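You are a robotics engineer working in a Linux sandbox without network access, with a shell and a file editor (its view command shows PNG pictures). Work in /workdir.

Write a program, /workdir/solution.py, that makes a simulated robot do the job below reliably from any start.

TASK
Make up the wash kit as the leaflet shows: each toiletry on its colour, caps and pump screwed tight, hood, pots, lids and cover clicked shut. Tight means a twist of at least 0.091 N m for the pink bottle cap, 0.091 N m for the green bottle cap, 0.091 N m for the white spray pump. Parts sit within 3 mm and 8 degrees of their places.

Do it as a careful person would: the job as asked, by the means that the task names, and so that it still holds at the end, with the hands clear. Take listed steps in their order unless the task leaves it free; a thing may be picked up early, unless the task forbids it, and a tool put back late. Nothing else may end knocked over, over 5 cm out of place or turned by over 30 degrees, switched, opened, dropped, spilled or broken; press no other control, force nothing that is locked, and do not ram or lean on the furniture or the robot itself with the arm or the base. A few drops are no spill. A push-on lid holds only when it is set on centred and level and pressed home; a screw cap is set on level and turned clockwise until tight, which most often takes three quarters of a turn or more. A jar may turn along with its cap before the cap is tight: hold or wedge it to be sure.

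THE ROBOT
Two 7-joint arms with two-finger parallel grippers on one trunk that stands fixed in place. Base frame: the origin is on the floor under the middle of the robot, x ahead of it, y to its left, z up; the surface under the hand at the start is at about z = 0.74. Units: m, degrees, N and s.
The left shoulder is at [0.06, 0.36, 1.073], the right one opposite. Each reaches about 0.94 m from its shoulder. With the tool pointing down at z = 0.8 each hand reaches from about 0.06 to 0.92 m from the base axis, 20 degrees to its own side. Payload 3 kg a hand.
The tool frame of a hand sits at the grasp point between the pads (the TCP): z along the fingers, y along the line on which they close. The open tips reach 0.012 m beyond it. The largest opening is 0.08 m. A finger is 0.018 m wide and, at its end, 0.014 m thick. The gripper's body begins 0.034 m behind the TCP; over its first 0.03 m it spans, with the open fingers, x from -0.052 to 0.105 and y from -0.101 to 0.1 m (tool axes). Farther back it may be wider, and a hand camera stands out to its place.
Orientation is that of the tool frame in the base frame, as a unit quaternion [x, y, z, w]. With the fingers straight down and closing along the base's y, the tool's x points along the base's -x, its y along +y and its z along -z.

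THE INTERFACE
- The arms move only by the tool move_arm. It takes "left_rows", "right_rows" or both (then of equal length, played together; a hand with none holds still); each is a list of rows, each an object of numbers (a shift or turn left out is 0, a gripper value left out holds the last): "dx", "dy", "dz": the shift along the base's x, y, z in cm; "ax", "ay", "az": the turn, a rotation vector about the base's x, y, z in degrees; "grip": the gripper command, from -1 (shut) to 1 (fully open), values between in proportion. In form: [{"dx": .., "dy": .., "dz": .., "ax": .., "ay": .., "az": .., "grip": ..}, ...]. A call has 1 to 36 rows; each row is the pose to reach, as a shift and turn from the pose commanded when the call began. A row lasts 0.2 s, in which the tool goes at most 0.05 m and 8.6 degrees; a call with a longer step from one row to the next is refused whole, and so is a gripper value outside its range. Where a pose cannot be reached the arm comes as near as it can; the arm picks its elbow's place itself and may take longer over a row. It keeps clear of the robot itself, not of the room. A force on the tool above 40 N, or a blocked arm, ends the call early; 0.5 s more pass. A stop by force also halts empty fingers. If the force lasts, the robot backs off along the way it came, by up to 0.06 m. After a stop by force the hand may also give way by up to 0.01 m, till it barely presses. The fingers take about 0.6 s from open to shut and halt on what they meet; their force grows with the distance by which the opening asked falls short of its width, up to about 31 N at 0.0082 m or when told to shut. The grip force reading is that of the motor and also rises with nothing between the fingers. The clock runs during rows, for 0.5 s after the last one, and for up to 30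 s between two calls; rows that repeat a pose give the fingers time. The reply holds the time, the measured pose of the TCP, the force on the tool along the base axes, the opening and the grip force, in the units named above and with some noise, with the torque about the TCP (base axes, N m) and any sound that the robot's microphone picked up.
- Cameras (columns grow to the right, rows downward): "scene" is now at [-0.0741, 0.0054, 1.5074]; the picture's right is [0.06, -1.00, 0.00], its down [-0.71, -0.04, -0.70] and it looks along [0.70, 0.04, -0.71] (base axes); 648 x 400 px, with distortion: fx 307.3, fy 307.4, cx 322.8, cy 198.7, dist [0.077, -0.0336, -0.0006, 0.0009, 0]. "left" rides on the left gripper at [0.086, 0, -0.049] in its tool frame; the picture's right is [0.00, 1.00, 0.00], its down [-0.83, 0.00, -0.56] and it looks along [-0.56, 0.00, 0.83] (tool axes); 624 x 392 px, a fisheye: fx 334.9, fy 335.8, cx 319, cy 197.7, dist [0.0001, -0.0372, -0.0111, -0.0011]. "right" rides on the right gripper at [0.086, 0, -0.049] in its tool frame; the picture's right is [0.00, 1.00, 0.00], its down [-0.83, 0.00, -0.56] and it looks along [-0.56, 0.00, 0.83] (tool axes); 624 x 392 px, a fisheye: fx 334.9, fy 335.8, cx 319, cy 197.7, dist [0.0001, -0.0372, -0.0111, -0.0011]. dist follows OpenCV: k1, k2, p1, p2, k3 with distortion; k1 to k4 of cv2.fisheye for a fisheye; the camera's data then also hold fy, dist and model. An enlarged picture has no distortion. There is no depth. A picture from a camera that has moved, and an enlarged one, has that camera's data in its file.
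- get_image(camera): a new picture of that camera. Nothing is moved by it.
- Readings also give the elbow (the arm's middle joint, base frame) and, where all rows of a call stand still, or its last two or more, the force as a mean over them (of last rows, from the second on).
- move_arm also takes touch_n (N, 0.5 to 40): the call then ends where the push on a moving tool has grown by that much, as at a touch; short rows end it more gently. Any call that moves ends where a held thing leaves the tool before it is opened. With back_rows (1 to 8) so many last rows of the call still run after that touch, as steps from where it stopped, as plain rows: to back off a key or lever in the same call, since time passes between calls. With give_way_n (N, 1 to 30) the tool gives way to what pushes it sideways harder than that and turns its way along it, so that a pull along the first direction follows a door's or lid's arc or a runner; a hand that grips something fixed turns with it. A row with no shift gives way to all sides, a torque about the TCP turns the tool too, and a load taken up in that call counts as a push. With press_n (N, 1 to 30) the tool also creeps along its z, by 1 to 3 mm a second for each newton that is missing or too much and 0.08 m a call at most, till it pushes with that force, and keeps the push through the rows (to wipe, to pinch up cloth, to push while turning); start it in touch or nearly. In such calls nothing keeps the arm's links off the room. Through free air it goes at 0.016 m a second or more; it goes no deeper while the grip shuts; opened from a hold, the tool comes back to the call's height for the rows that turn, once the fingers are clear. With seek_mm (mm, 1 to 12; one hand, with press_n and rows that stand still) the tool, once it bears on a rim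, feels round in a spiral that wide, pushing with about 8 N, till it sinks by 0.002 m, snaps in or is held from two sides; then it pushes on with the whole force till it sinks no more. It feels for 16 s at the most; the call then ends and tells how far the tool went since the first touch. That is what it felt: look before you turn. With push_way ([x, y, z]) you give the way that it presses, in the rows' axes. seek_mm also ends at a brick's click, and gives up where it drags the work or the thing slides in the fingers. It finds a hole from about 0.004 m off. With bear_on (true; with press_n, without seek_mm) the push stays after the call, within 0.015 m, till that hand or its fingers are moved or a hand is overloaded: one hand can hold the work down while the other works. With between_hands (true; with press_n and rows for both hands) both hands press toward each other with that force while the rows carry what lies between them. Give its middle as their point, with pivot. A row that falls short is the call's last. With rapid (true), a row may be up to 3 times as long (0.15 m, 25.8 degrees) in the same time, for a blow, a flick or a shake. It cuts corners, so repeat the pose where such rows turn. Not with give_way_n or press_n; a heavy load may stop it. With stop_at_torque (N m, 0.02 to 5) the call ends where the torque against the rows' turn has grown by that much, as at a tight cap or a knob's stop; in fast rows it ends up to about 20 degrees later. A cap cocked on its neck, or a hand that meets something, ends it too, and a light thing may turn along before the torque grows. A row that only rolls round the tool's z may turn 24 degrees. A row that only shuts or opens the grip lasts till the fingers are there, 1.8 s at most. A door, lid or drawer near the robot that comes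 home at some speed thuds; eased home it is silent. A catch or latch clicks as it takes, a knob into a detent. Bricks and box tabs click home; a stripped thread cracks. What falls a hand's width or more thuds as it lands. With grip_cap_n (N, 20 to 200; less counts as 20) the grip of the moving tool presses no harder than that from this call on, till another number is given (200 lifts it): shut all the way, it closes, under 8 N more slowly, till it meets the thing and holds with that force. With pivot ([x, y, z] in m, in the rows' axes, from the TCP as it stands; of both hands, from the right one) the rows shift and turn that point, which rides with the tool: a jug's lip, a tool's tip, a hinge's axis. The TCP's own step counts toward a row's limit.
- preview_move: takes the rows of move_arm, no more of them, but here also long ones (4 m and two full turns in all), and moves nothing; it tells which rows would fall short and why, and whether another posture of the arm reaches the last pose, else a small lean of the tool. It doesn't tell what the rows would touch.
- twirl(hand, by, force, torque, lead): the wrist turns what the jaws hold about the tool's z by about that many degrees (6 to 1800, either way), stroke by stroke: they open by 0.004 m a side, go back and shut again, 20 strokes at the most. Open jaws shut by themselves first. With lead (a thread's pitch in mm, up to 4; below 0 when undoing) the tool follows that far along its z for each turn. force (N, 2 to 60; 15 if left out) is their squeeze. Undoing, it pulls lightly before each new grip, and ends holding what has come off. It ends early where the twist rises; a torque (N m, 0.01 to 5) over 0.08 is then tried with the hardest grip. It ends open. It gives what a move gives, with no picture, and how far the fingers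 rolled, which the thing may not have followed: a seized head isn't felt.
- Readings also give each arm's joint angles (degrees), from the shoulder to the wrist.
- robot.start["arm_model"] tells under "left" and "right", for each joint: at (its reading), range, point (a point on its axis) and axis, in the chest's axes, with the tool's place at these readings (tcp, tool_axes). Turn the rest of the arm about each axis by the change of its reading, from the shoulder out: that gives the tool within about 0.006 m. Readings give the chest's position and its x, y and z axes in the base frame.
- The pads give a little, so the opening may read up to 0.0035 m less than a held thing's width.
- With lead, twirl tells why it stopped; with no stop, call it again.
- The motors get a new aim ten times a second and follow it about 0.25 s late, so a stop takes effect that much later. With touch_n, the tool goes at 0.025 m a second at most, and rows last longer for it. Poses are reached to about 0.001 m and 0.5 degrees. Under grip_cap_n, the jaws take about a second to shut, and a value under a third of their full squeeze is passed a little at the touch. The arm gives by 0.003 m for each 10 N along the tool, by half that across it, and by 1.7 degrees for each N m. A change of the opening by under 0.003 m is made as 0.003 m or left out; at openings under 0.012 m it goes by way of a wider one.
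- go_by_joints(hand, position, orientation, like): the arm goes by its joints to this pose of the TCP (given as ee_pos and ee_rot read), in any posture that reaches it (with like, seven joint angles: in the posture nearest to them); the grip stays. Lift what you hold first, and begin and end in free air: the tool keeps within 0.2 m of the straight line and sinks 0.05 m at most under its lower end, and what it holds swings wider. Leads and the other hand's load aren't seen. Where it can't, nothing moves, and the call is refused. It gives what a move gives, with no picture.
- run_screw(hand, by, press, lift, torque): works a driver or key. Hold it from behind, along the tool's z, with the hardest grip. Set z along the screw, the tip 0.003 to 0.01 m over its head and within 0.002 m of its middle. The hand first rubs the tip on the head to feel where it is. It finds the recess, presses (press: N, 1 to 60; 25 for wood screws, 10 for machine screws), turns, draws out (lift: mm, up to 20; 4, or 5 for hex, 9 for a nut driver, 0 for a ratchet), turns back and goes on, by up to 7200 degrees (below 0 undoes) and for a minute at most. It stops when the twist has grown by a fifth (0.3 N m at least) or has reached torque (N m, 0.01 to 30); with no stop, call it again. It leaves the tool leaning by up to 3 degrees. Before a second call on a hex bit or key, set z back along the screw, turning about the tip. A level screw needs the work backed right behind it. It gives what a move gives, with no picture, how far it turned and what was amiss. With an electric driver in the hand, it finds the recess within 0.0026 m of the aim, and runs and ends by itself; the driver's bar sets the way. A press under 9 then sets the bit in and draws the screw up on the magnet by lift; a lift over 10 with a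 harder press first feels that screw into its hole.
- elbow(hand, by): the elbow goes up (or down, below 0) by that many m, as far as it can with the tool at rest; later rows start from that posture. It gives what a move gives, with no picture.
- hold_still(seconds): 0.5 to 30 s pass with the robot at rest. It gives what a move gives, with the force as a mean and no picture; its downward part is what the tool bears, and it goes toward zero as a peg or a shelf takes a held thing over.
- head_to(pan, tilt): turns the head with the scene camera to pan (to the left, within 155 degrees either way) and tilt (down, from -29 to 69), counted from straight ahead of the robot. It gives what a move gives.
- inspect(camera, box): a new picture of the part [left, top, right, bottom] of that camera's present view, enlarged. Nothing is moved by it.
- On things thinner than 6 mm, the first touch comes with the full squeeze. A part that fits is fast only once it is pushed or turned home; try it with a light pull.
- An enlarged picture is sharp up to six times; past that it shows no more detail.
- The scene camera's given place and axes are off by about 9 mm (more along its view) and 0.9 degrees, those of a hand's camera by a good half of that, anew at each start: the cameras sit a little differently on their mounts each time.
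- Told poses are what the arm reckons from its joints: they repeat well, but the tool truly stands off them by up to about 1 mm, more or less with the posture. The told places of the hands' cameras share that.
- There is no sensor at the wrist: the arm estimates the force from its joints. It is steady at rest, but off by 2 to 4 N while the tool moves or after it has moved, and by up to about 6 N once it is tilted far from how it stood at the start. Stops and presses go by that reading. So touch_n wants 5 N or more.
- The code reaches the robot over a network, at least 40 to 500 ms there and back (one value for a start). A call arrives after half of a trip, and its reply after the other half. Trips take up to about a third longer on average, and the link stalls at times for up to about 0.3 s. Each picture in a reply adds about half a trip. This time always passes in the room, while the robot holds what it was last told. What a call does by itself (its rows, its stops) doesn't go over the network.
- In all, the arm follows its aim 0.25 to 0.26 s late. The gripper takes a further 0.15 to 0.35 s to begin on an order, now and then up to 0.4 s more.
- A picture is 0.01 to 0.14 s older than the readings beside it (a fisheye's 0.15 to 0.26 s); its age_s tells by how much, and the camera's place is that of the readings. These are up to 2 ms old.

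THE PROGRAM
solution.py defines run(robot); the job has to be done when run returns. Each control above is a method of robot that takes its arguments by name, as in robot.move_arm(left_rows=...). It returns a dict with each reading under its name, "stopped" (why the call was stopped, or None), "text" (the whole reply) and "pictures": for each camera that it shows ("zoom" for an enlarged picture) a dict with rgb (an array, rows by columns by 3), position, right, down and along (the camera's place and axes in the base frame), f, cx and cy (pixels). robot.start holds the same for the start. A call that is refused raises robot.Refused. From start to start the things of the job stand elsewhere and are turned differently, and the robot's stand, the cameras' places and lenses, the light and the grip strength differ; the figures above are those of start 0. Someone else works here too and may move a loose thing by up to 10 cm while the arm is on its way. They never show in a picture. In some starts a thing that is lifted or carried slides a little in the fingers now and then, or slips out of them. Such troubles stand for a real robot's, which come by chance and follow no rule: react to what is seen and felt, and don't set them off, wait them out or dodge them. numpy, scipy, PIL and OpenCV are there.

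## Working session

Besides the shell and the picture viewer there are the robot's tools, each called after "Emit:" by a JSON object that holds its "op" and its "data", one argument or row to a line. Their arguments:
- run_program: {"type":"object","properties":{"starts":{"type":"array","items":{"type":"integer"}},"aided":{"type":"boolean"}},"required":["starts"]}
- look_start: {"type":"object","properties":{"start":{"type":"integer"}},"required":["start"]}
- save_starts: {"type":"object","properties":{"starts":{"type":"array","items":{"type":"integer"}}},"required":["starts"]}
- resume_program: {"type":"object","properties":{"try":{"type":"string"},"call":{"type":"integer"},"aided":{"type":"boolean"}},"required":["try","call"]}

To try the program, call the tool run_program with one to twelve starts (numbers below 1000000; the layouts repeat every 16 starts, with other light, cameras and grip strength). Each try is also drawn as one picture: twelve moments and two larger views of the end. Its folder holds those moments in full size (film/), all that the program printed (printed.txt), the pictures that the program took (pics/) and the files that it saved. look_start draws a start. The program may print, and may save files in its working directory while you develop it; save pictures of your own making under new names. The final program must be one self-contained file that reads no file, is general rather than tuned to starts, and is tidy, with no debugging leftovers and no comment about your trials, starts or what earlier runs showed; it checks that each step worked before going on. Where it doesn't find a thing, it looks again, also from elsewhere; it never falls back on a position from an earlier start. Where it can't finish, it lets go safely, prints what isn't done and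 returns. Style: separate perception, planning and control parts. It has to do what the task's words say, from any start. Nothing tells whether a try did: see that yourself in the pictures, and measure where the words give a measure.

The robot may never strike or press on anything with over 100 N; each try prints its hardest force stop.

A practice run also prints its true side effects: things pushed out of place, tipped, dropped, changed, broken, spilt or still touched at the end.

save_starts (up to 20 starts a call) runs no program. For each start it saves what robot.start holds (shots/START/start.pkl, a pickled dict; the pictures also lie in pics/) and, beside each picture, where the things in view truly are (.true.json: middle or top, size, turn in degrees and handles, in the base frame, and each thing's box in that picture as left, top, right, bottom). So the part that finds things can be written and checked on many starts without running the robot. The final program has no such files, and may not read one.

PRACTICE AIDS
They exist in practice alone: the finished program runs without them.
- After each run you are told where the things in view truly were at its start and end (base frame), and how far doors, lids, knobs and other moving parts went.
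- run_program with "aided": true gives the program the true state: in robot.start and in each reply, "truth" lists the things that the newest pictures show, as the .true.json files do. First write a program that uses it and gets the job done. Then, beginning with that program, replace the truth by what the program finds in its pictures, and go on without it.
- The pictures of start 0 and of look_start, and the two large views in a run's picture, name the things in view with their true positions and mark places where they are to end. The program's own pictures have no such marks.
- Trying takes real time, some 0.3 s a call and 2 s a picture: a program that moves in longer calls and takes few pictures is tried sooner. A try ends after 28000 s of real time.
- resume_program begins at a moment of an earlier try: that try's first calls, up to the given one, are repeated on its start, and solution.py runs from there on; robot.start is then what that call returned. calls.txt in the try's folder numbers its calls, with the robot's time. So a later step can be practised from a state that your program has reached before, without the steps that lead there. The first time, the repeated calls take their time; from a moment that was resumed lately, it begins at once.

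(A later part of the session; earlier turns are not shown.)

```bash
cd /workdir && cat src/3_planning.py
```

```text
# ======================================================================================
# Planning
# ======================================================================================

DOWN = np.diag([-1.0, 1.0, -1.0])
TIP, FINGER_HALF = 13.0, 9.0
CAMERA_PLACE, CAMERA_SLANT = np.array([86.0, 0.0, -49.0]), 34.06
UPPER_ARM, FOREARM, WRIST_OFFSET, HAND_LENGTH = 326.6, 392.8, 88.0, 207.0
BODY = np.array([  # boxes in the tool's frame, for y > 0: x from, to; y from, to; z from, to
    (-19, 19, -102, 102, -48, -34), (-24, 24, -102, 102, -66, -48), (-32, 32, -102, 102, -126, -66),
    (-53, -24, -21, 21, -77, -39), (72, 110, -15, 15, -86, -46), (24, 91, -7, 7, -104, -68),
    (-48, 48, -48, 48, -280, -100)], float)
FINGER = np.array([(-9, 9, 0, 14, -7, 8), (-10.5, 10.5, 0, 20, -16, -7), (-10.5, 10.5, 0, 26.5, -35, -16)], float)


def attitude(heading, pitch=0.0):
    """The tool's axes. At heading 0 the camera is on the robot's side; pitch turns the fingers away from it."""
    return turn("ZY", (heading, -pitch)) @ DOWN


def heading_of(tool):
    return yaw_of(tool[:3, :3] @ DOWN)


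def hand_boxes(opening):
    return np.vstack([BODY, FINGER + np.array([0, 0, 1, 1, 0, 0]) * opening / 2])


def finger_points(opening):
    boxes = FINGER + np.array([0, 0, 1, 1, 0, 0]) * opening / 2
    points = surface([block(z0, z1 + (TIP - z1) * (z1 > 0), x1, (y1 - y0) / 2, (0, (y0 + y1) / 2)) for _, x1, y0, y1, z0, z1 in boxes], 1.5)
    return np.vstack([points, points * (1, -1, 1)])


def box_gaps(points, boxes):
    """The distance of each point to the nearest box; below 0 inside one."""
    gaps = np.maximum(boxes[:, 0::2] - points[:, None], points[:, None] - boxes[:, 1::2])
    return (np.linalg.norm(np.maximum(gaps, 0), axis=2) + np.minimum(gaps.max(axis=2), 0)).min(axis=1)


class Reach:
    """What an arm can do, with its elbow up."""

    def __init__(self, sign):
        self.sign, self.shoulder = sign, np.array([60.0, 360.0 * sign, 1073.0])

    def bearing(self, place):
        return np.degrees(np.arctan2(*(place - self.shoulder)[1::-1]))

    def posture(self, tool):
        """How far the wrist is from the shoulder, its roll from mid-range, and its bend."""
        axis = tool[:3, 2]
        hinge = tool[:3, 3] - HAND_LENGTH * axis - self.shoulder
        across = np.r_[hinge[:2], 0] / np.linalg.norm(hinge[:2])
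        for _ in range(5):
            wrist = hinge - WRIST_OFFSET * across
            span, level = np.linalg.norm(wrist), np.linalg.norm(wrist[:2])
            corner = np.arccos(min(1.0, (span ** 2 + FOREARM ** 2 - UPPER_ARM ** 2) / (2 * span * FOREARM)))
            slope = np.arctan2(wrist[2], level) - corner - np.radians(12)
            forearm = np.r_[np.cos(slope) * wrist[:2] / level, np.sin(slope)]
            aside = forearm - (forearm @ axis) * axis
            across = across + 2 * aside / np.linalg.norm(aside)
            across = across - (across @ axis) * axis
            across /= np.linalg.norm(across)
        roll = np.degrees(np.arctan2(across @ tool[:3, 1], -across @ tool[:3, 0]))
        return span, wrap(roll - 45 * self.sign), np.degrees(np.arcsin(np.linalg.norm(aside)))

    def cost(self, tool):
        span, roll, bend = self.posture(tool)
        if span > 714 or abs(roll) > 150 or bend < 9:
            return np.inf
        return 3 * ramp(span, 680, 714) ** 2 + 3 * ramp(abs(roll), 100, 150) ** 2 + 3 * ramp(bend, 25, 9) ** 2

    def unwound(self, tool):
        """The tool's heading, counted the way that the wrist turns to get there, and its lean about x and y."""
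        near = self.bearing(tool[:3, 3]) - self.posture(tool)[1] - 45 * self.sign
        lean = np.array([tool[1, 2], -tool[0, 2]]) / np.sinc(np.arccos(min(1, -tool[2, 2])) / np.pi)
        return np.r_[near + wrap(heading_of(tool) - near), np.degrees(lean)]

    def between(self, start, end, fractions):
        first, last = self.unwound(start), self.unwound(end)
        steps = [(start[:3, 3] + f * (end - start)[:3, 3], first + f * (last - first)) for f in fractions]
        return [twist((*place, *lean, 0)) @ make_pose(rotation=attitude(heading)) for place, (heading, *lean) in steps]

    def sweep(self, start, end):
        """The length of a move, and the angle that it turns."""
        turned = self.unwound(end) - self.unwound(start)
        return distance(start, end), abs(turned[0]) + np.linalg.norm(turned[1:])


class Obstacles:
    """Points on things, and the table."""

    def __init__(self, points, table):
        self.points, self.table = points, table

    def near(self, place, radius):
        return Obstacles(self.points[np.linalg.norm(self.points[:, :2] - place[:2], axis=1) < radius], self.table)

    def gap(self, frame, boxes, enough=30.0):
        """How far boxes in a frame (mirrored in its y) are from the nearest thing."""
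        up = frame[2, :3] * (1, -np.sign(frame[2, 1]), 1)
        lowest = frame[2, 3] + np.minimum(boxes[:, 0::2] * up, boxes[:, 1::2] * up).sum(axis=1).min()
        local = apply(inverse(frame), self.points[self.points[:, 2] > lowest - enough])
        local[:, 1] = abs(local[:, 1])
        local = local[((local > boxes[:, 0::2].min(axis=0) - enough) & (local < boxes[:, 1::2].max(axis=0) + enough)).all(axis=1)]
        return min(box_gaps(local, boxes).min(initial=enough), lowest - self.table)

    def hand_gap(self, tool, opening, lifts=(0,), enough=8.0):
        """The least room round the hand as it comes straight down to a pose."""
        boxes, least = hand_boxes(opening), enough
        for lift in lifts:
            least = min(least, self.gap(raised(tool, lift), boxes, enough))
            if least < 0:
                break
        return least

    def shade(self, eye, points):
        """The share of the points that cannot be seen from a place."""
        rays = points - eye
        lengths = np.linalg.norm(rays, axis=1)
        along = (self.points - eye) @ (rays / lengths[:, None]).T
        aside = ((self.points - eye) ** 2).sum(axis=1)[:, None] - along ** 2
        return ((aside < 9) & (along > 0) & (along < lengths - 5)).any(axis=0).mean()


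def cheapest(options, cost, most=1):
    """The best of (least cost, option) pairs by a further cost, which is worked out only where it can matter."""
    best = []
    for least, option in sorted(options, key=lambda pair: pair[0]):
        if least == np.inf or len(best) >= most and least >= best[most - 1][0]:
            break
        best = sorted(best + [(least + cost(option), option)], key=lambda pair: pair[0])
    return [pair for pair in best[:most] if pair[0] < np.inf]


def room_cost(gap, wanted=6.0, least=0.5):
    return 12 * ramp(gap, wanted, 0) ** 2 if gap >= least else np.inf


def viewpoint(target, heading, slant, span):
    """The tool's pose at which its camera looks at a point, slant degrees off the vertical."""
    axes = attitude(heading, slant - CAMERA_SLANT)
    along = np.array([-np.sin(np.radians(CAMERA_SLANT)), 0, np.cos(np.radians(CAMERA_SLANT))])
    return make_pose(target - axes @ (span * along + CAMERA_PLACE), axes)


def plan_look(reach, obstacles, points, heading, slant, span, screens=None, wanted=None):
    """A free pose, near the one asked for, that faces the points and sees the wanted ones past the screens."""
    target, wanted = (points.min(axis=0) + points.max(axis=0)) / 2, points if wanted is None else wanted
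    obstacles, screens = obstacles.near(target, span + 250), (screens or obstacles).near(target, span)
    options = []
    for swing, lean, farther in itertools.product(range(-180, 180, 20), (0, -12, 10, 22), (0, 35, 80)):
        tool = viewpoint(target, heading + swing, slant + lean, span + farther)
        options.append((abs(swing) / 40 + abs(lean) / 12 + farther / 50 + reach.cost(tool), tool))

    def cost(tool):
        return (room_cost(obstacles.hand_gap(tool, 80, enough=18), 18, 10)
                + 8 * screens.shade(apply(tool, CAMERA_PLACE), wanted[::max(1, len(wanted) // 16)]))

    best = cheapest(options, cost)
    if not best:
        raise Trouble("there is no place to look from")
    return best[0][1]


def plan_way(reach, obstacles, start, end, opening, load=None, margin=12.0):
    """Up, across and down. load: the box of what is held, and its pose in the tool's frame. A load is carried
    as low as is clear; an empty hand that goes far stays above anything that may stand on the table."""
    length, angle = reach.sweep(start, end)
    if not load and offset(start, end) > 150:
        obstacles = Obstacles(obstacles.points, obstacles.table + TUBE.height)
    fractions = np.linspace(0, 1, int(max(length / 20, angle / 10)) + 2)

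    def clear(tool):
        if load and obstacles.gap(tool @ load[1], load[0], margin) < margin:
            return False
        return obstacles.hand_gap(tool, opening, enough=margin) >= margin

    low = min(start[2, 3], end[2, 3])
    for height in np.arange(low, low + 330, 10):
        corners = [raised(pose, max(height - pose[2, 3], 0)) for pose in (start, end)]
        if all(map(clear, corners)) and all(map(clear, reach.between(*corners, fractions))):
            return corners + [end]
    raise Trouble("there is no free way")


@dataclass
class Hold:
    """A way to take a thing. spots: where the fingertips come down to, in its own frame; turns: headings
    of the hand in that frame; drop: how far above its seat it has to be let go for the fingers to fit."""
    width: float
    spots: tuple
    turns: tuple = (0,)
    pitches: tuple = (0,)
    drop: float = 0.0
    play: float = 14.0
    squeeze: float = 5.5
    release: float = 7.0
    risk: float = 0.0


ANY_TURN = tuple(range(0, 360, 15))
LEANS = (0, 15, -15, 25, -25, 35, -35, 45, -45)
WALL_HOLDS = [Hold(3, ((0, -53.5, 16), (-54, -53.5, 16), (54, -53.5, 16)), (0, 180), (0, 15, -15), play=16),
              Hold(3, ((-80.5, -27, 16), (80.5, -27, 16), (-80.5, 27, 16), (80.5, 27, 16)), (90, 270), (0, 15, -15), play=16)]
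RACK_HOLDS = [Hold(4, ((0, 0, 8),), (0, 180), (0, 15, -15))]
HOLDS = {
    **{SHAPES[f"{colour} bottle"]: [Hold(20, ((0, 0, 63.5),), ANY_TURN, (0, 15, -15, 25, -25))] for colour in ("pink", "green", "blue")},
    **{SHAPES[f"{colour} cap"]: [Hold(27.4, ((0, 0, 6),), squeeze=10)] for colour in ("pink", "green")},
    SHAPES["hood"]: [Hold(23.6, ((0, 0, 7),))],
    SHAPES["orange pot"]: [Hold(43, ((0, 0, 15),), pitches=LEANS, drop=6, squeeze=4)],
    SHAPES["purple pot"]: [Hold(43, ((0, 0, 9),), pitches=LEANS, squeeze=4)],
    SHAPES["pot lid"]: [Hold(43.4, ((0, 0, 2.5),), pitches=LEANS)],
    NOZZLE: [Hold(20, ((0, 0, 7),)), Hold(20, ((0, 0, 6.5),), pitches=LEANS[1:7], risk=5)],
    PUMP: [Hold(27.4, ((0, 0, 56),), squeeze=10)],
    HOLDER: [Hold(40.6, ((0, 0, 10),), pitches=LEANS, drop=11)],
    SOAP: [Hold(32.8, ((0, 0, 12.5),), pitches=LEANS, drop=6.5)]
    + [Hold(32.8, ((-side * back, 0, z),), pitches=(side * lean,), drop=19 - z)
       for side in (1, -1) for lean, back, z in ((15, 16, 9), (25, 16, 7), (35, 14, 7))],
    SOAP_LID: [Hold(45.5, ((-side * back, 0, 7.3),), pitches=(side * 15, side * 22), drop=5, squeeze=3, release=0, risk=1.5 * (back - 19))
               for side in (1, -1) for back in (19, 20.5, 22, 23.5, 25)],
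    TUBE: [Hold(2.5, ((0, 0, 83),), (0, 180), (0, 15, -15), play=20)],
    COVER: [Hold(14.5, ((0, 0, 100.5),), play=20, squeeze=10), Hold(58, ((0, 0, 100.5),), (90,), LEANS[1:], squeeze=10)],
    LONG_DIVIDER: [Hold(4, ((0, 0, 8), (14, 0, 8), (-14, 0, 8)), pitches=(0, 15, -15))],
    SHORT_DIVIDER: [Hold(4, ((-15, 0, 8), (15, 0, 8), (-30, 0, 8), (30, 0, 8)), pitches=(0, 15, -15))],
}
TABLE_HOLDS = {  # what may stand far off can also be taken across its corners
    SOAP: [Hold(32.8, ((0, 0, 8),), pitches=LEANS)],
    SOAP_LID: [Hold(46.2, ((0, 0, 6),), pitches=LEANS), Hold(57, ((0, 0, 6),), (45,), LEANS, risk=3)],
    COVER: HOLDS[COVER] + [Hold(59, ((0, 0, 100.5),), (77, 90, 103), LEANS + (55, -55), squeeze=10, risk=3)],
}
ROOM_FOR_SOAP_LID = upright(-3.2, 3.2)  # the pots wait there, off the middle of their cell


@dataclass
class Transfer:
    """grasp: the tool in the thing's frame; spins: the turns about its axis that are applied at its source and goal."""
    hold: Hold
    grasp: np.ndarray
    spins: tuple


def table_holds(shape):
    """The holds by which a thing is moved about on the open table."""
    return TABLE_HOLDS.get(shape) or [replace(hold, drop=0, pitches=LEANS) for hold in HOLDS[shape]]


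def fingertips_at(point, heading, pitch):
    """The tool's pose at which the lowest edge of the fingers is at a point."""
    axes = attitude(heading, pitch)
    corner = axes @ (FINGER_HALF * np.sign(pitch), 0, TIP)
    contact = axes @ (0.7 * FINGER_HALF * np.clip(pitch / 25, -1, 1), 0, TIP)
    return make_pose(point - np.r_[contact[:2], corner[2]], axes)


def best_spin(reach, obstacles, pose, period, grasp, opening):
    """Of the turns that leave a thing looking the same, the one at which a grasp is easiest, after its cost."""
    def tool(spin):
        return pose @ upright(yaw=spin) @ grasp

    options = [(reach.cost(tool(spin)) + abs(wrap(heading_of(tool(spin)) - reach.bearing(pose[:3, 3]))) / 200, spin)
               for spin in range(0, 360, period or 15)]
    best = cheapest(options, lambda spin: room_cost(obstacles.hand_gap(tool(spin), opening, (0, 12, 25, 40, 60, 85))))
    return best[0] if best else (np.inf, 0)


def plan_transfers(reach, obstacles, source, goal, period, holds, most):
    """Ways to take a thing from one pose to another, each after its cost, best first."""
    options = [(abs(pitch) / 15 + hold.drop / 5 + hold.risk + k / 2, Transfer(hold, fingertips_at(np.array(spot), heading, pitch), ()))
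               for hold in holds for k, spot in enumerate(hold.spots) for heading in hold.turns for pitch in hold.pitches]
    at_source, at_goal = obstacles.near(source[:3, 3], 330), obstacles.near(goal[:3, 3], 330)

    def cost(way):
        put = best_spin(reach, at_goal, raised(goal, way.hold.drop), period, way.grasp, way.hold.width + way.hold.release)
        take = best_spin(reach, at_source, source, period, way.grasp, way.hold.width + way.hold.play) if put[0] < np.inf else put
        way.spins = take[1], put[1]
        return take[0] + put[0] + (period > 0 and take[1] != put[1])

    return cheapest(options, cost, most)


def way_in(shape, goal, entry):
    """The poses through which a thing goes down to a seat. A divider enters one end first, and is leaned on that end."""
    if shape not in DIVIDERS:
        return [raised(goal, entry + 3)]
    steps = ((-1.7, -5, -16), (-1.7, 5, -6), (0.7, 5.5, -5), (1, 6.5, 6.5), (0.3, 9, 9))
    return [goal @ twist((shift, 0, entry - (first + last) / 2, 0, np.degrees((first - last) / 2 / shape.box[0, 1]), 0))
            for shift, first, last in steps]


def plan_push(reach, obstacles, top, opening):
    """The tool's poses, best first, at which its fingertips bear on a point."""
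    options = []
    for heading, pitch in itertools.product(range(0, 360, 15), (0, 15, -15, 25, -25, 35, -35, 45, -45)):
        axes = attitude(heading, pitch)
        tool = make_pose(top - axes @ (FINGER_HALF * np.sign(pitch), 0, TIP), axes)
        options.append((reach.cost(tool) + abs(pitch) / 15 + abs(wrap(heading - reach.bearing(top))) / 200, tool))
    obstacles = obstacles.near(top, 330)
    return [tool for _, tool in cheapest(options, lambda tool: room_cost(obstacles.hand_gap(tool, opening, (-3, 12, 25, 40, 60))), 8)]


BEARINGS = np.array([np.cos(np.radians(np.arange(0, 360, 2))), np.sin(np.radians(np.arange(0, 360, 2)))])
TABLE_TOP = (rectangle(0, 200, 590, (730, 0))[:, :2] @ BEARINGS).max(axis=0)
HAND_ROOM = 100.0


def footprint(shape, *poses):
    """How far a thing, swept through poses, reaches along each bearing."""
    return np.max([(apply(pose, shape.points)[:, :2] @ BEARINGS).max(axis=0) for pose in poses], axis=0)


def floor_gap(first, second):
    """The distance between footprints; below 0 where they overlap."""
    return (-first - np.roll(second, BEARINGS.shape[1] // 2, axis=-1)).max(axis=-1)


def free_spots(reach, shape, pose, footprints):
    """Poses on the table at which a thing stands clear of all others; those that are near and roomy come first."""
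    grid = np.array(list(itertools.product(range(550, 860, 10), reach.sign * np.arange(-160, 560, 10))), float)
    shifts, stretch = grid - pose[:2, 3], np.maximum(np.linalg.norm(grid - reach.shoulder[:2], axis=1) - 700, 0)
    prints = footprint(shape, pose) + shifts @ BEARINGS
    gaps = np.min([floor_gap(prints, other) for other in footprints], axis=0) * ((prints - TABLE_TOP).max(axis=1) < 0)
    costs = np.linalg.norm(shifts, axis=1) - 3 * np.minimum(gaps, 80) + 4 * stretch
    return [upright(*shifts[k]) @ pose for k in np.argsort(costs) if gaps[k] > 12 and stretch[k] < 90]


def rack_goal(reach, rack, leaflet):
    """Where the rack has to be drawn for the long divider, its farthest, to be in reach and clear of the leaflet."""
    for pull in range(0, 150, 5):
        goal = rack @ upright(y=-pull)
        tool = goal @ fingertips_at(apply(BOARDS["rack"]["long divider"], (0, 0, 8)), 0, 0)
        if reach.posture(tool)[0] < 706 and leaflet.hand_gap(tool, 20) > 7:
            break
    return goal


def case_goal(reaches, case, fixed, loose, reserved):
    """A pose near the case's own at which both hands reach all of it, with few things in the way."""
    def strain(pose):
        spans = [reach.posture(fingertips_at(apply(pose, (*CELLS[cell], 70)), 0, 0))[0]
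                 for reach, cell in zip(reaches, ("blue", "pink"))]
        return sum(12 * ramp(span, 675, 715) ** 2 + 100 * (span > 708) for span in spans) + (wrap(yaw_of(pose) + 90) / 15) ** 2

    def hindrance(pose):
        swept = footprint(CASE, case, pose)
        if min(floor_gap(footprint(CASE, pose), other) for other in fixed + [reserved]) < 12:
            return np.inf
        return (sum(np.inf for other in fixed if floor_gap(swept, other) < 3)
                + sum(2 for other in loose if floor_gap(swept, other) < 8))

    options = [(strain(case) - 2, case)]
    for x, y, yaw in itertools.product(range(630, 720, 10), range(-45, 46, 15), range(-104, -75, 7)):
        pose = upright(x, y, case[2, 3], yaw)
        options.append((strain(pose) + offset(pose, case) / 60 + abs(wrap(yaw - yaw_of(case))) / 40, pose))
    best = cheapest(options, hindrance)
    return best[0][1] if best else case


class World:
    """Where the things are, and which sits on which."""

    def __init__(self):
        self.poses, self.bases, self.scenery = {}, {}, np.zeros((0, 3))

    def is_packed(self, name):
        return name in FITTINGS and self.bases.get(name) == FITTINGS[name].base

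    def loose(self):
        """The parts that stand on the table by themselves."""
        return [name for name in FITTINGS if not self.bases.get(name)]

    def foot(self, name):
        """The lowest part of the stack that a part belongs to."""
        return self.foot(self.bases[name]) if self.bases.get(name) in FITTINGS else name

    def riders(self, name):
        return [rider for part, base in self.bases.items() if base == name for rider in (part, *self.riders(part))]

    def stack(self, name):
        return [self.foot(name), *self.riders(self.foot(name))]

    def put(self, name, pose):
        """Moves a thing, with all that is fixed to it or sits on it."""
        change = pose @ inverse(self.poses.setdefault(name, pose))
        for part in self.stack(name):
            self.poses[part] = righted(change @ self.poses[part])

    def height(self, name):
        """How far above the table a thing stands."""
        if self.is_packed(name):
            return self.height(self.bases[name]) + FITTINGS[name].seat[2, 3]
        return BOARDS[self.bases[name]][name][2, 3] if self.bases.get(name) else 0.0

    def standing(self, name, table):
        pose = self.poses[name]
        return upright(*pose[:2, 3], table + self.height(name), yaw_of(pose))

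    def seat(self, name):
        """Where a part belongs, as its base stands now."""
        base = FITTINGS[name].base
        yaw = yaw_of(self.poses[base if SHAPES[base].period else "case"])
        if base != "case" and SHAPES[base].period:
            yaw = yaw_of(self.poses["case"]) + wrap(yaw - yaw_of(self.poses["case"]), SHAPES[base].period)
        return upright(*self.poses[base][:3, 3], yaw) @ FITTINGS[name].seat

    def aim(self, name):
        """Where a part is let down. The soap lid has to pass its cell's rim too, so it goes halfway to that cell's middle."""
        seat = self.seat(name)
        if name != "soap lid":
            return seat
        cell = self.seat("soap holder")
        return upright(*(seat + cell)[:2, 3] / 2, seat[2, 3], yaw_of(seat + cell))

    def cloud(self, *without):
        return np.vstack([self.scenery] + [apply(pose, SHAPES[name].points) for name, pose in self.poses.items() if name not in without])

    def footprints(self, *without):
        return {name: footprint(SHAPES[name], pose) for name, pose in self.poses.items() if name not in without}
```

```bash
cd /workdir && sed -n 1,300p src/4_control.py
```

```text
# ======================================================================================
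# Control
# ======================================================================================

DEAD_BAND = np.array([0.65, 0.65, 0.65, 0.3, 0.3, 0.3])
GIVE, DRIFT = 0.62, 0.11  # mm for each newton of downward push: upward, and away from the shoulder


@dataclass
class Grasp:
    """What a hand holds. taken, pose: the thing in the tool's frame, at first and now; source: where it stood."""
    name: str
    hold: Hold
    source: np.ndarray
    width: float
    taken: np.ndarray
    pose: np.ndarray
    first_look: np.ndarray = None


class Arm:
    """One arm with its gripper and camera. centre: where along the tool's y the fingers truly meet."""

    def __init__(self, robot, side):
        self.robot, self.side = robot, side
        self.reach = Reach(1 if side == "left" else -1)
        self.grasp, self.clicked = None, False
        self.read(robot.start)
        self.camera = Camera(robot.start["pictures"][side], self.pose)
        self.aim, self.table, self.centres = self.pose, NOMINAL_TABLE, []

    @property
    def centre(self):
        return float(np.median(self.centres or [0]))

    def read(self, reply):
        def value(name):
            return np.array(reply[f"{self.side}_{name}"], float)

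        self.pose = make_pose(1000 * value("ee_pos"), Rotation.from_quat(value("ee_rot")).as_matrix())
        self.width, self.squeeze = 1000 * float(value("gripper_width")), float(value("gripper_force"))
        self.force, self.reply, self.stopped = value("wrist_force"), reply, reply["stopped"]
        self.clicked |= any(sound in reply["text"] for sound in ("click", "snap"))

    def reckon(self, aim):
        """Keeps track of the commanded pose, which the arm follows within a dead band."""
        gap = 0.9 * np.clip(np.r_[(aim - self.pose)[:3, 3], turn_between(self.pose, aim)], -DEAD_BAND, DEAD_BAND)
        self.aim = make_pose(self.pose[:3, 3] + gap[:3], twist(gap)[:3, :3] @ self.pose[:3, :3])

    def rows(self, poses):
        """Poses as shifts and turns from the commanded one. A turn counts on past half a circle."""
        rows, last = [], np.zeros(3)
        for pose in poses:
            turned = turn_between(self.aim, pose)
            last = turned * (1 - 360 / np.linalg.norm(turned)) if np.linalg.norm(turned - last) > 180 else turned
            rows.append(dict(zip(("dx", "dy", "dz", "ax", "ay", "az"), map(float, (*(pose - self.aim)[:3, 3] / 10, *last)))))
        return rows

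    def play(self, poses, opening=None, wait=0, **options):
        rows = self.rows(poses)
        if opening is not None:
            rows[wait]["grip"] = float(np.clip(opening / 40 - 1, -1, 1))
        self.read(self.robot.move_arm(**{f"{self.side}_rows": rows}, **options))
        self.reckon(poses[-1])
        if any("out of reach" in key for key in self.reply):
            raise Trouble(f"the {self.side} hand fell short")
        if self.grasp and opening is None and "left the tool" in str(self.stopped):
            raise Missing(self.grasp.name)

    def can_reach(self, *tools):
        """Asks the arm whether it can come down to poses, one after the other."""
        corners = [raised(tool, lift) for tool in tools for lift in (80, 0, 80)]
        poses = [pose for start, end in zip([self.aim] + corners, corners)
                 for pose in self.reach.between(start, end, np.linspace(0, 1, 2 + int(self.reach.sweep(start, end)[1] / 60))[1:])]
        reply = self.robot.preview_move(**{f"{self.side}_rows": self.rows(poses)})
        return not any("fall short" in key for key in reply)

    def move(self, *corners, speed=200.0, opening=None):
        """Goes through poses in straight, eased lines, in free air. The fingers move from the first pose on."""
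        poses, wait = [], None
        for start, end in zip((self.aim,) + corners, corners):
            length, angle = self.reach.sweep(start, end)
            if length + angle > 0.05:
                count = int(np.ceil(max(length / speed * 5, angle / 7.5) + 1.05))
                pace = np.minimum(np.minimum(np.arange(1, count + 1), np.arange(count, 0, -1)), 2.0)
                poses += self.reach.between(start, end, np.cumsum(pace) / pace.sum())
            wait = len(poses) if wait is None else wait
        poses.append(corners[-1])
        for first in range(0, len(poses), 36):
            self.play(poses[first:first + 36], opening if first <= wait < first + 36 else None, wait - first)
            if self.stopped:
                raise Trouble(f"the {self.side} hand was stopped: {self.stopped}")

    def settle(self, pose, within=0.35, aside=3.0):
        """Comes up to a pose afresh until the dead band leaves the tool close to it."""
        for attempt in range(5):
            if offset(self.pose, pose) < within:
                break
            self.play([upright(*aside * turn("z", 45 + 90 * attempt)[:2, 0], 3) @ pose, pose, pose])

    def feel(self, *corners, speed=12.0, force=6.0):
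        """Goes slowly through poses, or until it touches. Tells whether it touched."""
        poses = []
        for start, end in zip((self.aim,) + corners, corners):
            count = int(np.clip(np.ceil(distance(start, end) / speed * 5), 2, 36 // len(corners)))
            poses += self.reach.between(start, end, np.linspace(0, 1, count + 1)[1:])
        self.play(poses, touch_n=force)
        return bool(self.stopped)

    def grip(self, opening):
        self.play([self.aim], opening)

    def bear(self, poses, force, **options):
        """Goes through poses, whatever their height, while it pushes down."""
        inward = -DRIFT * force * turn("z", self.reach.bearing(self.pose[:3, 3]))[:2, 0]
        poses = [upright(*inward, self.aim[2, 3] - pose[2, 3]) @ pose for pose in poses]
        self.play(poses, press_n=force, push_way=[0, 0, -1], **options)
        if not self.stopped:
            self.aim = raised(poses[-1], self.pose[2, 3] - GIVE * self.force[2] - poses[-1][2, 3])

    def ease(self, pose):
        """Takes the push off again."""
        self.bear([pose] * 6, 4)
        self.play([raised(pose, self.pose[2, 3] - pose[2, 3])])

    def look(self, points):
        """An enlarged picture that holds the points."""
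        reply = self.robot.inspect(camera=self.side, box=self.camera.box_round(self.pose, points))
        return View(reply["pictures"]["zoom"], self.camera)

    def in_view(self):
        """Points on what the hand itself brings into its camera's view."""
        held = [apply(self.grasp.pose, SHAPES[self.grasp.name].points)] if self.grasp else []
        return apply(self.pose, np.vstack([finger_points(self.width)] + held))


class Crew:
    """The two arms, which take turns over the table."""

    def __init__(self, robot, world):
        self.arms = self.left, self.right = Arm(robot, "left"), Arm(robot, "right")
        self.world, self.busy = world, self.left

    def obstacles(self, arm, *without):
        return Obstacles(self.world.cloud(*without), arm.table)

    def use(self, arm):
        """Makes way for an arm by parking the other."""
        if self.busy is not arm:
            self.park(self.busy)
        self.busy = arm
        return arm

    def arm_for(self, y):
        return self.use(self.left if y > 0 else self.right)

    def park(self, arm):
        self.fly(arm, make_pose((470, 420 * arm.reach.sign, 1000), DOWN))

    def travel(self, arm, goal, opening=None):
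        held = [arm.grasp.name] if arm.grasp else []
        load = arm.grasp and (SHAPES[arm.grasp.name].box, arm.grasp.pose)
        arm.move(*plan_way(arm.reach, self.obstacles(arm, *held), arm.aim, goal, max(arm.width, opening or 0), load), opening=opening)

    def fly(self, arm, goal):
        """Moves to a high pose, above all that may stand on the table."""
        height = max(arm.aim[2, 3], goal[2, 3])
        arm.move(raised(arm.aim, height - arm.aim[2, 3]), raised(goal, height - goal[2, 3]), goal)


SEARCH_ORDER = ("cover", "pink bottle", "green bottle", "blue bottle", "rack", "stand", "tube", "orange pot", "purple pot",
                "pot lid", "soap holder", "soap lid", "soap", "pink cap", "green cap", "hood")
OVERVIEWS = ((950, 280, 0, 38), (810, 290, 0, 30), (640, 370, 0, 25), (620, 130, 0, 25), (730, 0, -20, 34))  # x, y, heading, slant
FURTHER_VIEWS = ((760, 110, -70, 25), (590, 130, 70, 20), (600, 420, -70, 20), (780, 400, 50, 28))
CALIBRATION = ((70, 40, 260, 0), (20, 48, 290, 0), (0, 34, 340, 130), (0, 34, 340, -130),  # swing, slant, span, aside
               (-40, 25, 240, 0), (-85, 42, 270, 0), (-130, 25, 250, 0), (-175, 10, 260, 0))
SURE = 0.55
GRIPPED, SLIDING, STILL = (1, 1, 0.25, 0.1, 0.5, 0.3), (0.15, 0.3, 4, 0.2, 2, 0.5), (0.02,) * 6


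def surroundings(points, margin):
    """The corners of an upright prism that holds the points with a margin."""
    low, high = points.min(axis=0), points.max(axis=0)
    around = np.vstack([points[:, :2] + margin * way for way in BEARINGS.T[::15]])
    around = cv2.convexHull(around.astype(np.float32))[:, 0]
    return np.vstack([np.c_[around, np.full(len(around), z)] for z in (low[2], high[2] + margin / 2)])


class Lookout:
    """Takes the hands' cameras to where they see things, and keeps the world up to date."""

    def __init__(self, crew):
        self.crew, self.world = crew, crew.world

    def overview(self, arm, x, y, heading, slant):
        patch = rectangle(arm.table + 20, 150, 150, (x, y))
        self.crew.fly(arm, plan_look(arm.reach, Obstacles(np.zeros((0, 3)), arm.table + 115), patch, heading, slant, 380))
        return arm.look(patch)

    def calibration_views(self, arm, case):
        high = Obstacles(np.zeros((0, 3)), arm.table + 115)
        corners, views = apply(case, CASE.corners), []
        for swing, slant, span, aside in CALIBRATION:
            heading = arm.reach.bearing(case[:3, 3]) + swing * arm.reach.sign
            self.crew.fly(arm, plan_look(arm.reach, high, corners + aside * attitude(heading)[:, 1], heading, slant, span))
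            views.append(arm.look(surroundings(corners, 18)))
        return views

    def calibrate(self, arm, views, slack):
        for first in (True, False):
            sightings = [(view, detect_case(view, arm.table, 15 if first else 1)) for view in views]
            sightings = [(view, s) for view, s in sightings if s and s.support > 0.75]
            if len(sightings) < 4:
                raise Trouble("the case is not seen well enough")
            case, error = calibrate(arm.camera, sightings, arm.table, slack)
            arm.table = case[2, 3]
        note("calibrated", arm.side, len(sightings), case, error, arm.camera.mount_error[:3, 3], arm.camera.focus)
        self.world.put("case", case)

    def on_table(self, views, name, level):
        """The ways in which views may show a part standing on the table: (support, poses, bases)."""
        shape, along = SHAPES[name], [name, *self.world.riders(name)]
        clutter, taken = self.world.cloud("cover", *along), self.world.footprints(*along).values()
        places = [pose for pose in candidates(views, shape, level) if all(floor_gap(footprint(shape, pose), other) > -3 for other in taken)]
        return [(s.support, {name: s.pose}, {name: None}) for s in (confirm(views, shape, pose, clutter) for pose in places[:6])]

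    def on_board(self, views, board, level):
        """The ways in which views may show a board with the parts that are still on it."""
        known = self.world.poses.get(board)
        slots = {name: slot for name, slot in BOARDS[board].items() if self.world.bases.get(name, board) == board}
        clutter, options = self.world.cloud("cover", board, *slots), []
        for pose in board_candidates(views, slots, level, [] if known is None else [yaw_of(known)]):
            if known is None or abs(wrap(yaw_of(pose) - yaw_of(known))) < 90:
                sightings = {name: confirm(views, SHAPES[name], pose @ slot, clutter) for name, slot in slots.items()}
                supports = [sighting.support for sighting in sightings.values()]
                options.append(((np.mean(supports) + min(supports)) / 2,
                                {board: pose, **{name: s.pose for name, s in sightings.items()}}, dict.fromkeys(slots, board)))
        return options

    def identify(self, views, name, level):
        """Looks in views for a part or a board. Notes it, and tells so, if it is borne out."""
        board = name if name in BOARDS else self.world.bases.get(name)
        options = self.on_board(views, board, level) if board in BOARDS else []
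        if name not in BOARDS and SHAPES[name] is not PUMP:
            options += self.on_table(views, name, level)
        support, poses, bases = max(options, key=lambda option: option[0], default=(0, {}, {}))
        note("  identified", name, poses.get(name), support, name=name, pose=poses.get(name))
        if support > 0.6:
            self.world.poses, self.world.bases = poses | self.world.poses, self.world.bases | bases
            for part, pose in poses.items():
                self.world.put(part, pose)
        return support > 0.6

    def identify_case(self, view, level):
        sighting = detect_case(view, level, filled=[colour for colour, name in IN_CELLS.items() if self.world.is_packed(name)])
        if sighting and sighting.support > 0.5:
            self.world.put("case", sighting.pose)
            return True

    def survey(self):
        """Finds all things, and calibrates each camera on the case and on a touch of the table."""
        wide, close = {}, {}
        for arm in self.crew.arms[::-1]:
            sign = self.crew.use(arm).reach.sign
            wide[arm] = [self.overview(arm, x, y * sign, heading * sign, slant) for x, y, heading, slant in OVERVIEWS]
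            case = detect_case(wide[arm][-1], arm.table, 15)
            close[arm] = self.calibration_views(arm, case.pose)
            self.calibrate(arm, wide[arm] + close[arm], 3)
        views, level = sum(wide.values(), []), np.mean([arm.table for arm in self.crew.arms])
        self.world.scenery = leaflet_points(views, level)
        for name in [name for name in SEARCH_ORDER if not self.identify(views, name, level)]:
            self.search(name)
        for arm in self.crew.arms:
            self.touch_table(self.crew.use(arm))
            self.calibrate(arm, wide[arm] + close[arm], 0)

    def touch_table(self, arm):
        spots = free_spots(arm.reach, SOAP, upright(640, 100 * arm.reach.sign, arm.table), self.world.footprints().values())
        for spot in spots[:40:4]:
            for tool in plan_push(arm.reach, self.crew.obstacles(arm), spot[:3, 3] + (0, 0, 5), 0)[:1]:
                self.crew.travel(arm, tool, 0)
                if arm.feel(raised(tool, -11), speed=8):
                    corner = apply(arm.pose, [(x, 0, TIP) for x in (-FINGER_HALF, FINGER_HALF)])
                    note("touched", arm.side, corner[:, 2].min(), arm.table, spot)
                    arm.table = corner[:, 2].min()
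                return

    def search(self, name):
        """Looks for a thing round where it was last seen, then all over the table from several sides."""
        last = self.world.poses.get(name)
        spots = [] if last is None else [(*last[:2, 3], heading, 22) for heading in (0, 70, -70)]
        for sign in (1, -1) if last is None or last[1, 3] > 0 else (-1, 1):
            spots += [(x, y * sign, heading * sign, slant) for x, y, heading, slant in FURTHER_VIEWS + OVERVIEWS]
        for x, y, heading, slant in spots:
            arm = self.crew.arm_for(y or 1)
            view = self.overview(arm, x, y, heading, slant)
            note("  search", name, view=view)
            if self.identify_case(view, arm.table) if name == "case" else self.identify([view], name, arm.table):
                return
        raise Trouble(f"the {name} is nowhere to be seen")
```

```bash
cd /workdir && sed -n 300,600p src/4_control.py
```

```text
        raise Trouble(f"the {name} is nowhere to be seen")

    def view_of(self, arm, names, swing=0.0, slant=CAMERA_SLANT):
        """A close view of things, in which the first is hidden least."""
        corners = [apply(self.world.poses[name], SHAPES[name].corners) for name in names]
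        whole = np.vstack(corners)
        span = max(150, 1.1 * np.linalg.norm(np.ptp(whole, axis=0)))
        in_case = names[0] == "case" or self.world.is_packed(names[0])
        heading = swing + (yaw_of(self.world.poses["case"]) + 90 if in_case else arm.reach.bearing(whole.mean(axis=0)))
        screens = self.crew.obstacles(arm, "case", *self.world.stack(names[0]))
        self.crew.travel(arm, plan_look(arm.reach, self.crew.obstacles(arm), whole, heading, slant, span, screens, corners[0]))
        return arm.look(surroundings(whole, 14))

    def sight(self, arm, view, name, shift=10.0, span=5.0):
        """Fits a thing near its known pose, and notes the pose if the picture bears it out."""
        shape, guess = SHAPES[name], self.world.standing(name, arm.table)
        hidden_by = [self.world.cloud("cover", *[name] * (name != "case"), *[arm.grasp.name] if arm.grasp else []), arm.in_view()]
        sighting = fit_shape(view, shape, guess, standing(shape, shift), span, np.vstack(hidden_by))
        if offset(sighting.pose, guess) > span / 2:
            sighting = fit_shape(view, shape, righted(sighting.pose, shape.middle[2]), standing(shape, shift), span, np.vstack(hidden_by))
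        note("  saw", name, sighting.pose, sighting.support, "moved", (sighting.pose - guess)[:3, 3], wrap(yaw_of(sighting.pose) - yaw_of(guess)),
             view=view, sighting=sighting, name=name, pose=sighting.pose)
        if sighting.support > SURE:
            self.world.put(name, righted(sighting.pose, shape.middle[2]))
        return sighting

    def measure(self, arm, *names):
        """Finds the exact poses of things that stand together, from close by."""
        for swing in (0, 60, -60):
            view = self.view_of(arm, names, swing)
            lost = [name for name in names[::-1] if self.sight(arm, view, name).support <= SURE]
            if not lost:
                return view
        raise Missing(lost[0])

    def lie_of(self, arm, name):
        """How a lid lies that has been let go above its seat."""
        for swing in (0, 60, -60):
            view = self.view_of(arm, [name], swing, 15)
            clutter = np.vstack([self.world.cloud("cover", *self.world.stack(name)), arm.in_view()])
            sighting = Sighting(raised(self.world.seat(name), 5), 0)
            for span in (7, 3):
                sighting = fit_shape(view, SHAPES[name], sighting.pose, (5, 5, 5, 3, 3, 8), span, clutter)
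            note("  lies", name, sighting.support, inverse(self.world.seat(name)) @ sighting.pose, tilt_of(sighting.pose), view=view, sighting=sighting)
            if sighting.support > SURE:
                return sighting.pose
        raise Missing(name)

    def read_label(self, arm, name, view):
        """Finds which way a bottle faces, from more sides if need be."""
        for swing in (-100, 100, 180, None):
            pose = self.world.poses[name]
            yaw = label_yaw(view, pose, np.vstack([self.world.cloud(*self.world.stack(name)), arm.in_view()]))
            note("  label", name, yaw, name=name, pose=None if yaw is None else upright(*pose[:3, 3], yaw))
            if yaw is not None:
                return self.world.put(name, upright(*pose[:3, 3], yaw))
            if swing is not None:
                view = self.view_of(arm, [name], swing)

    def glance(self, arm, name, about=None):
        """Makes sure, from where the hand is, that a thing has not been moved."""
        points = apply(self.world.poses[name], SHAPES[name].corners) if about is None else rectangle(about[2], 45, 45, about)
        sighting = self.sight(arm, arm.look(surroundings(points, 10)), name, 0.7, 3)
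        if sighting.edges and sighting.support < (0.3 if arm.grasp else SURE):
            raise Missing(name)

    def watch_hold(self, arm):
        """Looks at what the hand holds: how it sits when it has just been taken, and later whether it has slid."""
        grasp, shape = arm.grasp, SHAPES[arm.grasp.name]
        view = arm.look(surroundings(apply(arm.pose @ grasp.taken, shape.corners), 10))
        tool = view.told @ inverse(arm.camera.told_mount)
        fingers, pads = apply(tool, finger_points(max(arm.width, 12))), upright(*apply(tool, (0, 0, TIP / 2)), heading_of(tool))
        if grasp.first_look is None:
            clutter = np.vstack([fingers, self.world.cloud(grasp.name, "cover")])
            sighting = fit_shape(view, shape, tool @ grasp.taken, GRIPPED, 3, clutter, pads)
            note("  in hand", grasp.name, sighting.support, *change_in_hand(shape, grasp.taken, inverse(tool) @ sighting.pose), view=view, sighting=sighting)
            if sighting.support > SURE:
                grasp.taken = grasp.pose = inverse(tool) @ sighting.pose
                arm.centres.append(apply(grasp.taken, shape.middle)[1])
            grasp.first_look = inverse(tool) @ fit_shape(view, shape, tool @ grasp.taken, SLIDING, 2, fingers, pads).pose
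            note(arm=arm, held=grasp.name, first=True)
            return
        still, slid = (fit_shape(view, shape, tool @ grasp.first_look, sigma, span, fingers, pads) for sigma, span in ((STILL, 0.5), (SLIDING, 7)))
        shift, tip = change_in_hand(shape, grasp.first_look, inverse(tool) @ slid.pose)
        note(arm=arm, held=grasp.name)
        note("  carried", grasp.name, still.support, slid.support, shift, tip, view=view, sighting=slid)
        if slid.support > max(0.45, still.support + 0.15) and np.linalg.norm(shift) > 1.5 and shape not in DIVIDERS:
            note("  SLID")
            grasp.pose = inverse(tool) @ slid.pose @ inverse(grasp.first_look) @ grasp.taken


def change_in_hand(shape, before, after):
    """How far the middle of a thing has shifted, and how it has turned."""
    return apply(after, shape.middle) - apply(before, shape.middle), turn_between(before, after)


STROKE, SCREW_TWIST, ASKEW = 240, 0.2, 3.0
PUSHES = (8, 14, 19, 23, 27, 30)
NUDGES = ((0, 0), (0, 0), (1.2, 0), (-1.2, 0), (0, 1.2), (0, -1.2))


class Handler:
    """Takes, carries, fits and fastens things."""

    def __init__(self, crew, lookout):
        self.crew, self.lookout, self.world = crew, lookout, crew.world

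    def transfers(self, arm, name, goal, holds, symmetry, along=(), most=1):
        obstacles = self.crew.obstacles(arm, *self.world.stack(name), *along)
        return plan_transfers(arm.reach, obstacles, self.world.poses[name], goal, symmetry, holds, most)

    def agreed(self, arm, name, goal, holds, symmetry, along):
        """The best transfer that the arm itself agrees to, if there is one."""
        for cost, way in self.transfers(arm, name, goal, holds, symmetry, along, 6):
            take, put = (pose @ upright(yaw=spin) @ way.grasp for pose, spin in zip((self.world.poses[name], goal), way.spins))
            if arm.can_reach(take, put):
                note("  plan", name, arm.side, cost, "take", angles_of(take), "put", angles_of(put), "at", way.grasp[:3, 3], "drop", way.hold.drop)
                return way

    def choose(self, arm, name, goal, holds, symmetry, along=()):
        """A transfer; where there is none, it finds the fewest loose parts that are in the way."""
        def without(parts):
            return self.agreed(arm, name, goal, holds, symmetry, [*along, *parts])

        way = without([])
        if way:
            return way
        ends = self.world.poses[name], goal
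        gaps = {part: min(offset(self.world.poses[part], end) for end in ends) for part in self.world.loose() if part != name}
        parts = sorted((part for part in gaps if gaps[part] < 260), key=gaps.get)
        if not without(parts):
            raise Blocked(name)
        for part in parts[::-1]:
            if without([other for other in parts if other != part]):
                parts.remove(part)
        raise Blocked(name, parts, [end[:2, 3] @ BEARINGS + HAND_ROOM for end in ends])

    def take(self, arm, name, way):
        """Closes the fingers on a thing, and notes how it sits in them."""
        def source():
            return self.world.poses[name] @ upright(yaw=way.spins[0])

        hold, grasp = way.hold, way.grasp @ upright(y=-arm.centre)
        self.crew.travel(arm, raised(source() @ grasp, 25), hold.width + hold.play)
        self.lookout.glance(arm, name)
        tool = source() @ grasp
        arm.move(raised(tool, 12), speed=100)
        if arm.feel(tool, speed=25, force=8) and arm.feel(tool, force=8):
            note("  met", (arm.pose - tool)[:3, 3], arm=arm)
            raise Trouble(f"the fingers met something beside the {name}")
        error = apply(inverse(tool), arm.pose[:3, 3])
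        arm.grip(hold.width - hold.squeeze)
        note("  took", name, "error", error, arm.squeeze, arm=arm)
        if not hold.width - 3.5 < arm.width < hold.width + 2.5 or arm.squeeze < 4:
            arm.grip(hold.width + hold.play)
            raise Trouble(f"the fingers did not close on the {name}")
        in_hand = upright(-error[0], 0, -error[2]) @ inverse(grasp)
        arm.grasp = Grasp(name, hold, source(), arm.width, in_hand, in_hand)

    def let_go(self, arm):
        hold, arm.grasp = arm.grasp.hold, None
        arm.grip(max(hold.width + hold.release, arm.width + 4))

    def drag(self, arm, name, goal, holds, along=()):
        """Slides a thing over the table."""
        self.take(arm, name, self.choose(arm, name, goal, holds, 360, along))
        tool = goal @ inverse(arm.grasp.pose)
        arm.move(raised(tool, arm.aim[2, 3] - tool[2, 3]), speed=50)
        self.let_go(arm)

    def shift(self, arm, name, step, spin):
        """Lifts a packed stack by one of its parts, just off the floor, and sets it down moved and turned by so much."""
        def goal():
            return upright(*step) @ self.world.poses[name] @ upright(yaw=spin)

        holds = [replace(hold, turns=hold.turns if SHAPES[name].period else ANY_TURN) for hold in HOLDS[SHAPES[name]]]
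        self.take(arm, name, self.choose(arm, name, goal(), holds, 360))
        tool = goal() @ inverse(arm.grasp.pose)
        arm.move(raised(arm.aim, 2), raised(tool, 2), speed=60)
        arm.settle(raised(tool, 2), 0.45, 0)
        arm.feel(raised(tool, -0.5))
        note("  shifted", (arm.pose - tool)[:3, 3], arm=arm)
        self.world.put(name, goal())
        self.let_go(arm)

    def carry(self, arm, goal, entry):
        """Brings what has just been taken over a pose."""
        self.lookout.watch_hold(arm)
        self.crew.travel(arm, raised(goal, entry + 20) @ inverse(arm.grasp.pose))
        self.lookout.watch_hold(arm)

    def lower(self, arm, goal, entry, rest=0.0, drop=0.0):
        """Lowers what is held to a pose. Where it lands on an edge, it tries again a little to each side."""
        arm.clicked = False
        for nudge in NUDGES:
            aimed = upright(*nudge) @ goal
            tool = aimed @ inverse(arm.grasp.pose)
            path = [pose @ inverse(arm.grasp.pose) for pose in way_in(SHAPES[arm.grasp.name], aimed, entry)]
            arm.move(path[0], speed=80)
            arm.settle(path[0])
            note("  over", (arm.pose - path[0])[:3, 3], turn_between(path[0], arm.pose))
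            arm.feel(*path[1:], raised(tool, drop or -3))
            note("  lowered", (arm.pose - tool)[:3, 3], turn_between(tool, arm.pose), arm=arm)
            if arm.pose[2, 3] - tool[2, 3] > max(rest, drop) + 1.5:
                arm.feel(raised(tool, drop)) if drop else arm.bear([tool] * 6, 9)
                note("  urged", (arm.pose - tool)[:3, 3], arm=arm)
            if arm.pose[2, 3] - tool[2, 3] < max(rest, drop) + 2:
                return tool
            arm.move(raised(arm.pose, 4), speed=40)
        raise Trouble(f"the {arm.grasp.name} does not go in")

    def push(self, arm, tool, forces):
        """Pushes down ever harder, until something clicks."""
        for force in forces:
            if not arm.clicked:
                arm.bear([tool] * 6, force)
                note("  pressed", force, (arm.pose - tool)[:3, 3], arm=arm)
        arm.ease(tool)

    def rub(self, arm, start, end, radius):
        """Draws a lid that lies askew along under a light push, and then round in a spiral, so that it drops into place."""
        arm.bear([start] * 2 + arm.reach.between(start, end, np.linspace(0, 1, 8)), 5)
        if arm.pose[2, 3] - end[2, 3] > 1:
            circles = [radius * min(1, 3 * s, 6 - 6 * s) * turn("z", 900 * s)[:2, 0] for s in np.linspace(0, 1, 34)]
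            arm.bear([upright(*shift) @ end for shift in circles] + [end] * 2, 5)
        note("  rubbed", (arm.pose - end)[:3, 3], arm=arm)

    def press_home(self, arm, name, lying, opening):
        """Presses on the top of a part with the fingertips. Tells whether it clicked."""
        seat, top = self.world.seat(name), upright(z=SHAPES[name].height)
        askew = wrap(yaw_of(lying) - yaw_of(seat), SHAPES[name].period) if SHAPES[name].period else 0
        start = upright(*(lying @ top)[:3, 3], yaw_of(seat) + askew)
        for tool in plan_push(arm.reach, self.crew.obstacles(arm, *self.world.stack(name)), (seat @ top)[:3, 3], opening):
            if arm.can_reach(tool):
                note("  push", angles_of(tool))
                home = tool @ upright(y=-arm.centre)
                tool = start @ inverse(seat @ top) @ home
                self.crew.travel(arm, raised(tool, 18), opening)
                arm.feel(raised(tool, home[2, 3] - tool[2, 3] - 2))
                note("  touched", (arm.pose - home)[:3, 3], arm=arm)
                for radius in (0, 2.5, 4):
                    if radius:
                        self.rub(arm, tool, home, radius)
                        tool = home
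                    if arm.pose[2, 3] - home[2, 3] < ASKEW:
                        self.push(arm, tool, PUSHES)
                    if arm.clicked or arm.pose[2, 3] - home[2, 3] < 0.5:
                        return arm.clicked
                arm.ease(tool)
                raise Trouble(f"the {name} does not click shut")
        raise Trouble(f"there is no way to press the {name}")

    def screw(self, arm, goal):
        """Turns what is held clockwise under a push that keeps the bottle still, until the twist rises twice running."""
        height = inverse(arm.grasp.taken)[2, 3]
        axis = apply(arm.grasp.taken, (0, 0, height))

        def tool(heading):
            return make_pose(goal[:3, 3] + (0, 0, height), attitude(heading)) @ upright(*-axis)

        middle = arm.reach.bearing(goal[:3, 3]) - 45 * arm.reach.sign
        heading, turned, stops = arm.reach.unwound(arm.pose)[0], 0, 0
        straight = arm.grasp.pose is arm.grasp.taken
        while stops < (2 if turned > 620 else 4) and turned < 1200:
            if heading < middle - STROKE / 2 + 30 or not straight:
                arm.ease(tool(heading) if straight else arm.pose)
                arm.grip(arm.grasp.hold.width + 9)
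                level = raised(tool(heading), max(0, 5.5 - turned / 130))
                arm.move(level)
                heading, straight = middle + STROKE / 2, True
                arm.move(raised(tool(heading), level[2, 3] - tool(heading)[2, 3]))
                arm.grip(0)
            push = 20 if turned < 900 else 30
            arm.bear([tool(heading)] * 4, push)
            arm.bear([tool(h) for h in np.arange(heading - 7, middle - STROKE / 2, -7)], push, stop_at_torque=SCREW_TWIST)
            advance = heading - arm.reach.unwound(arm.pose)[0]
            stops = bool(arm.stopped) * (1 + stops * (advance < 25))
            heading, turned = heading - advance, turned + advance
            note("  turned", turned, stops, (arm.pose - tool(heading))[:3, 3], arm=arm)
        above = arm.pose[2, 3] - tool(heading)[2, 3]
        arm.ease(tool(heading))
        if above > 2.5:
            raise Trouble(f"the {arm.grasp.name} does not screw down")

    def put_back(self, arm):
        """Returns what the hand holds to where it was taken from."""
        tool = arm.grasp.source @ inverse(arm.grasp.pose)
        if offset(arm.pose, tool) > 8:
            over = raised(tool, 70 if SHAPES[arm.grasp.name] is PUMP else 22)
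            self.crew.travel(arm, over)
            arm.settle(over)
        arm.feel(raised(tool, -2), speed=20)
        self.let_go(arm)
```

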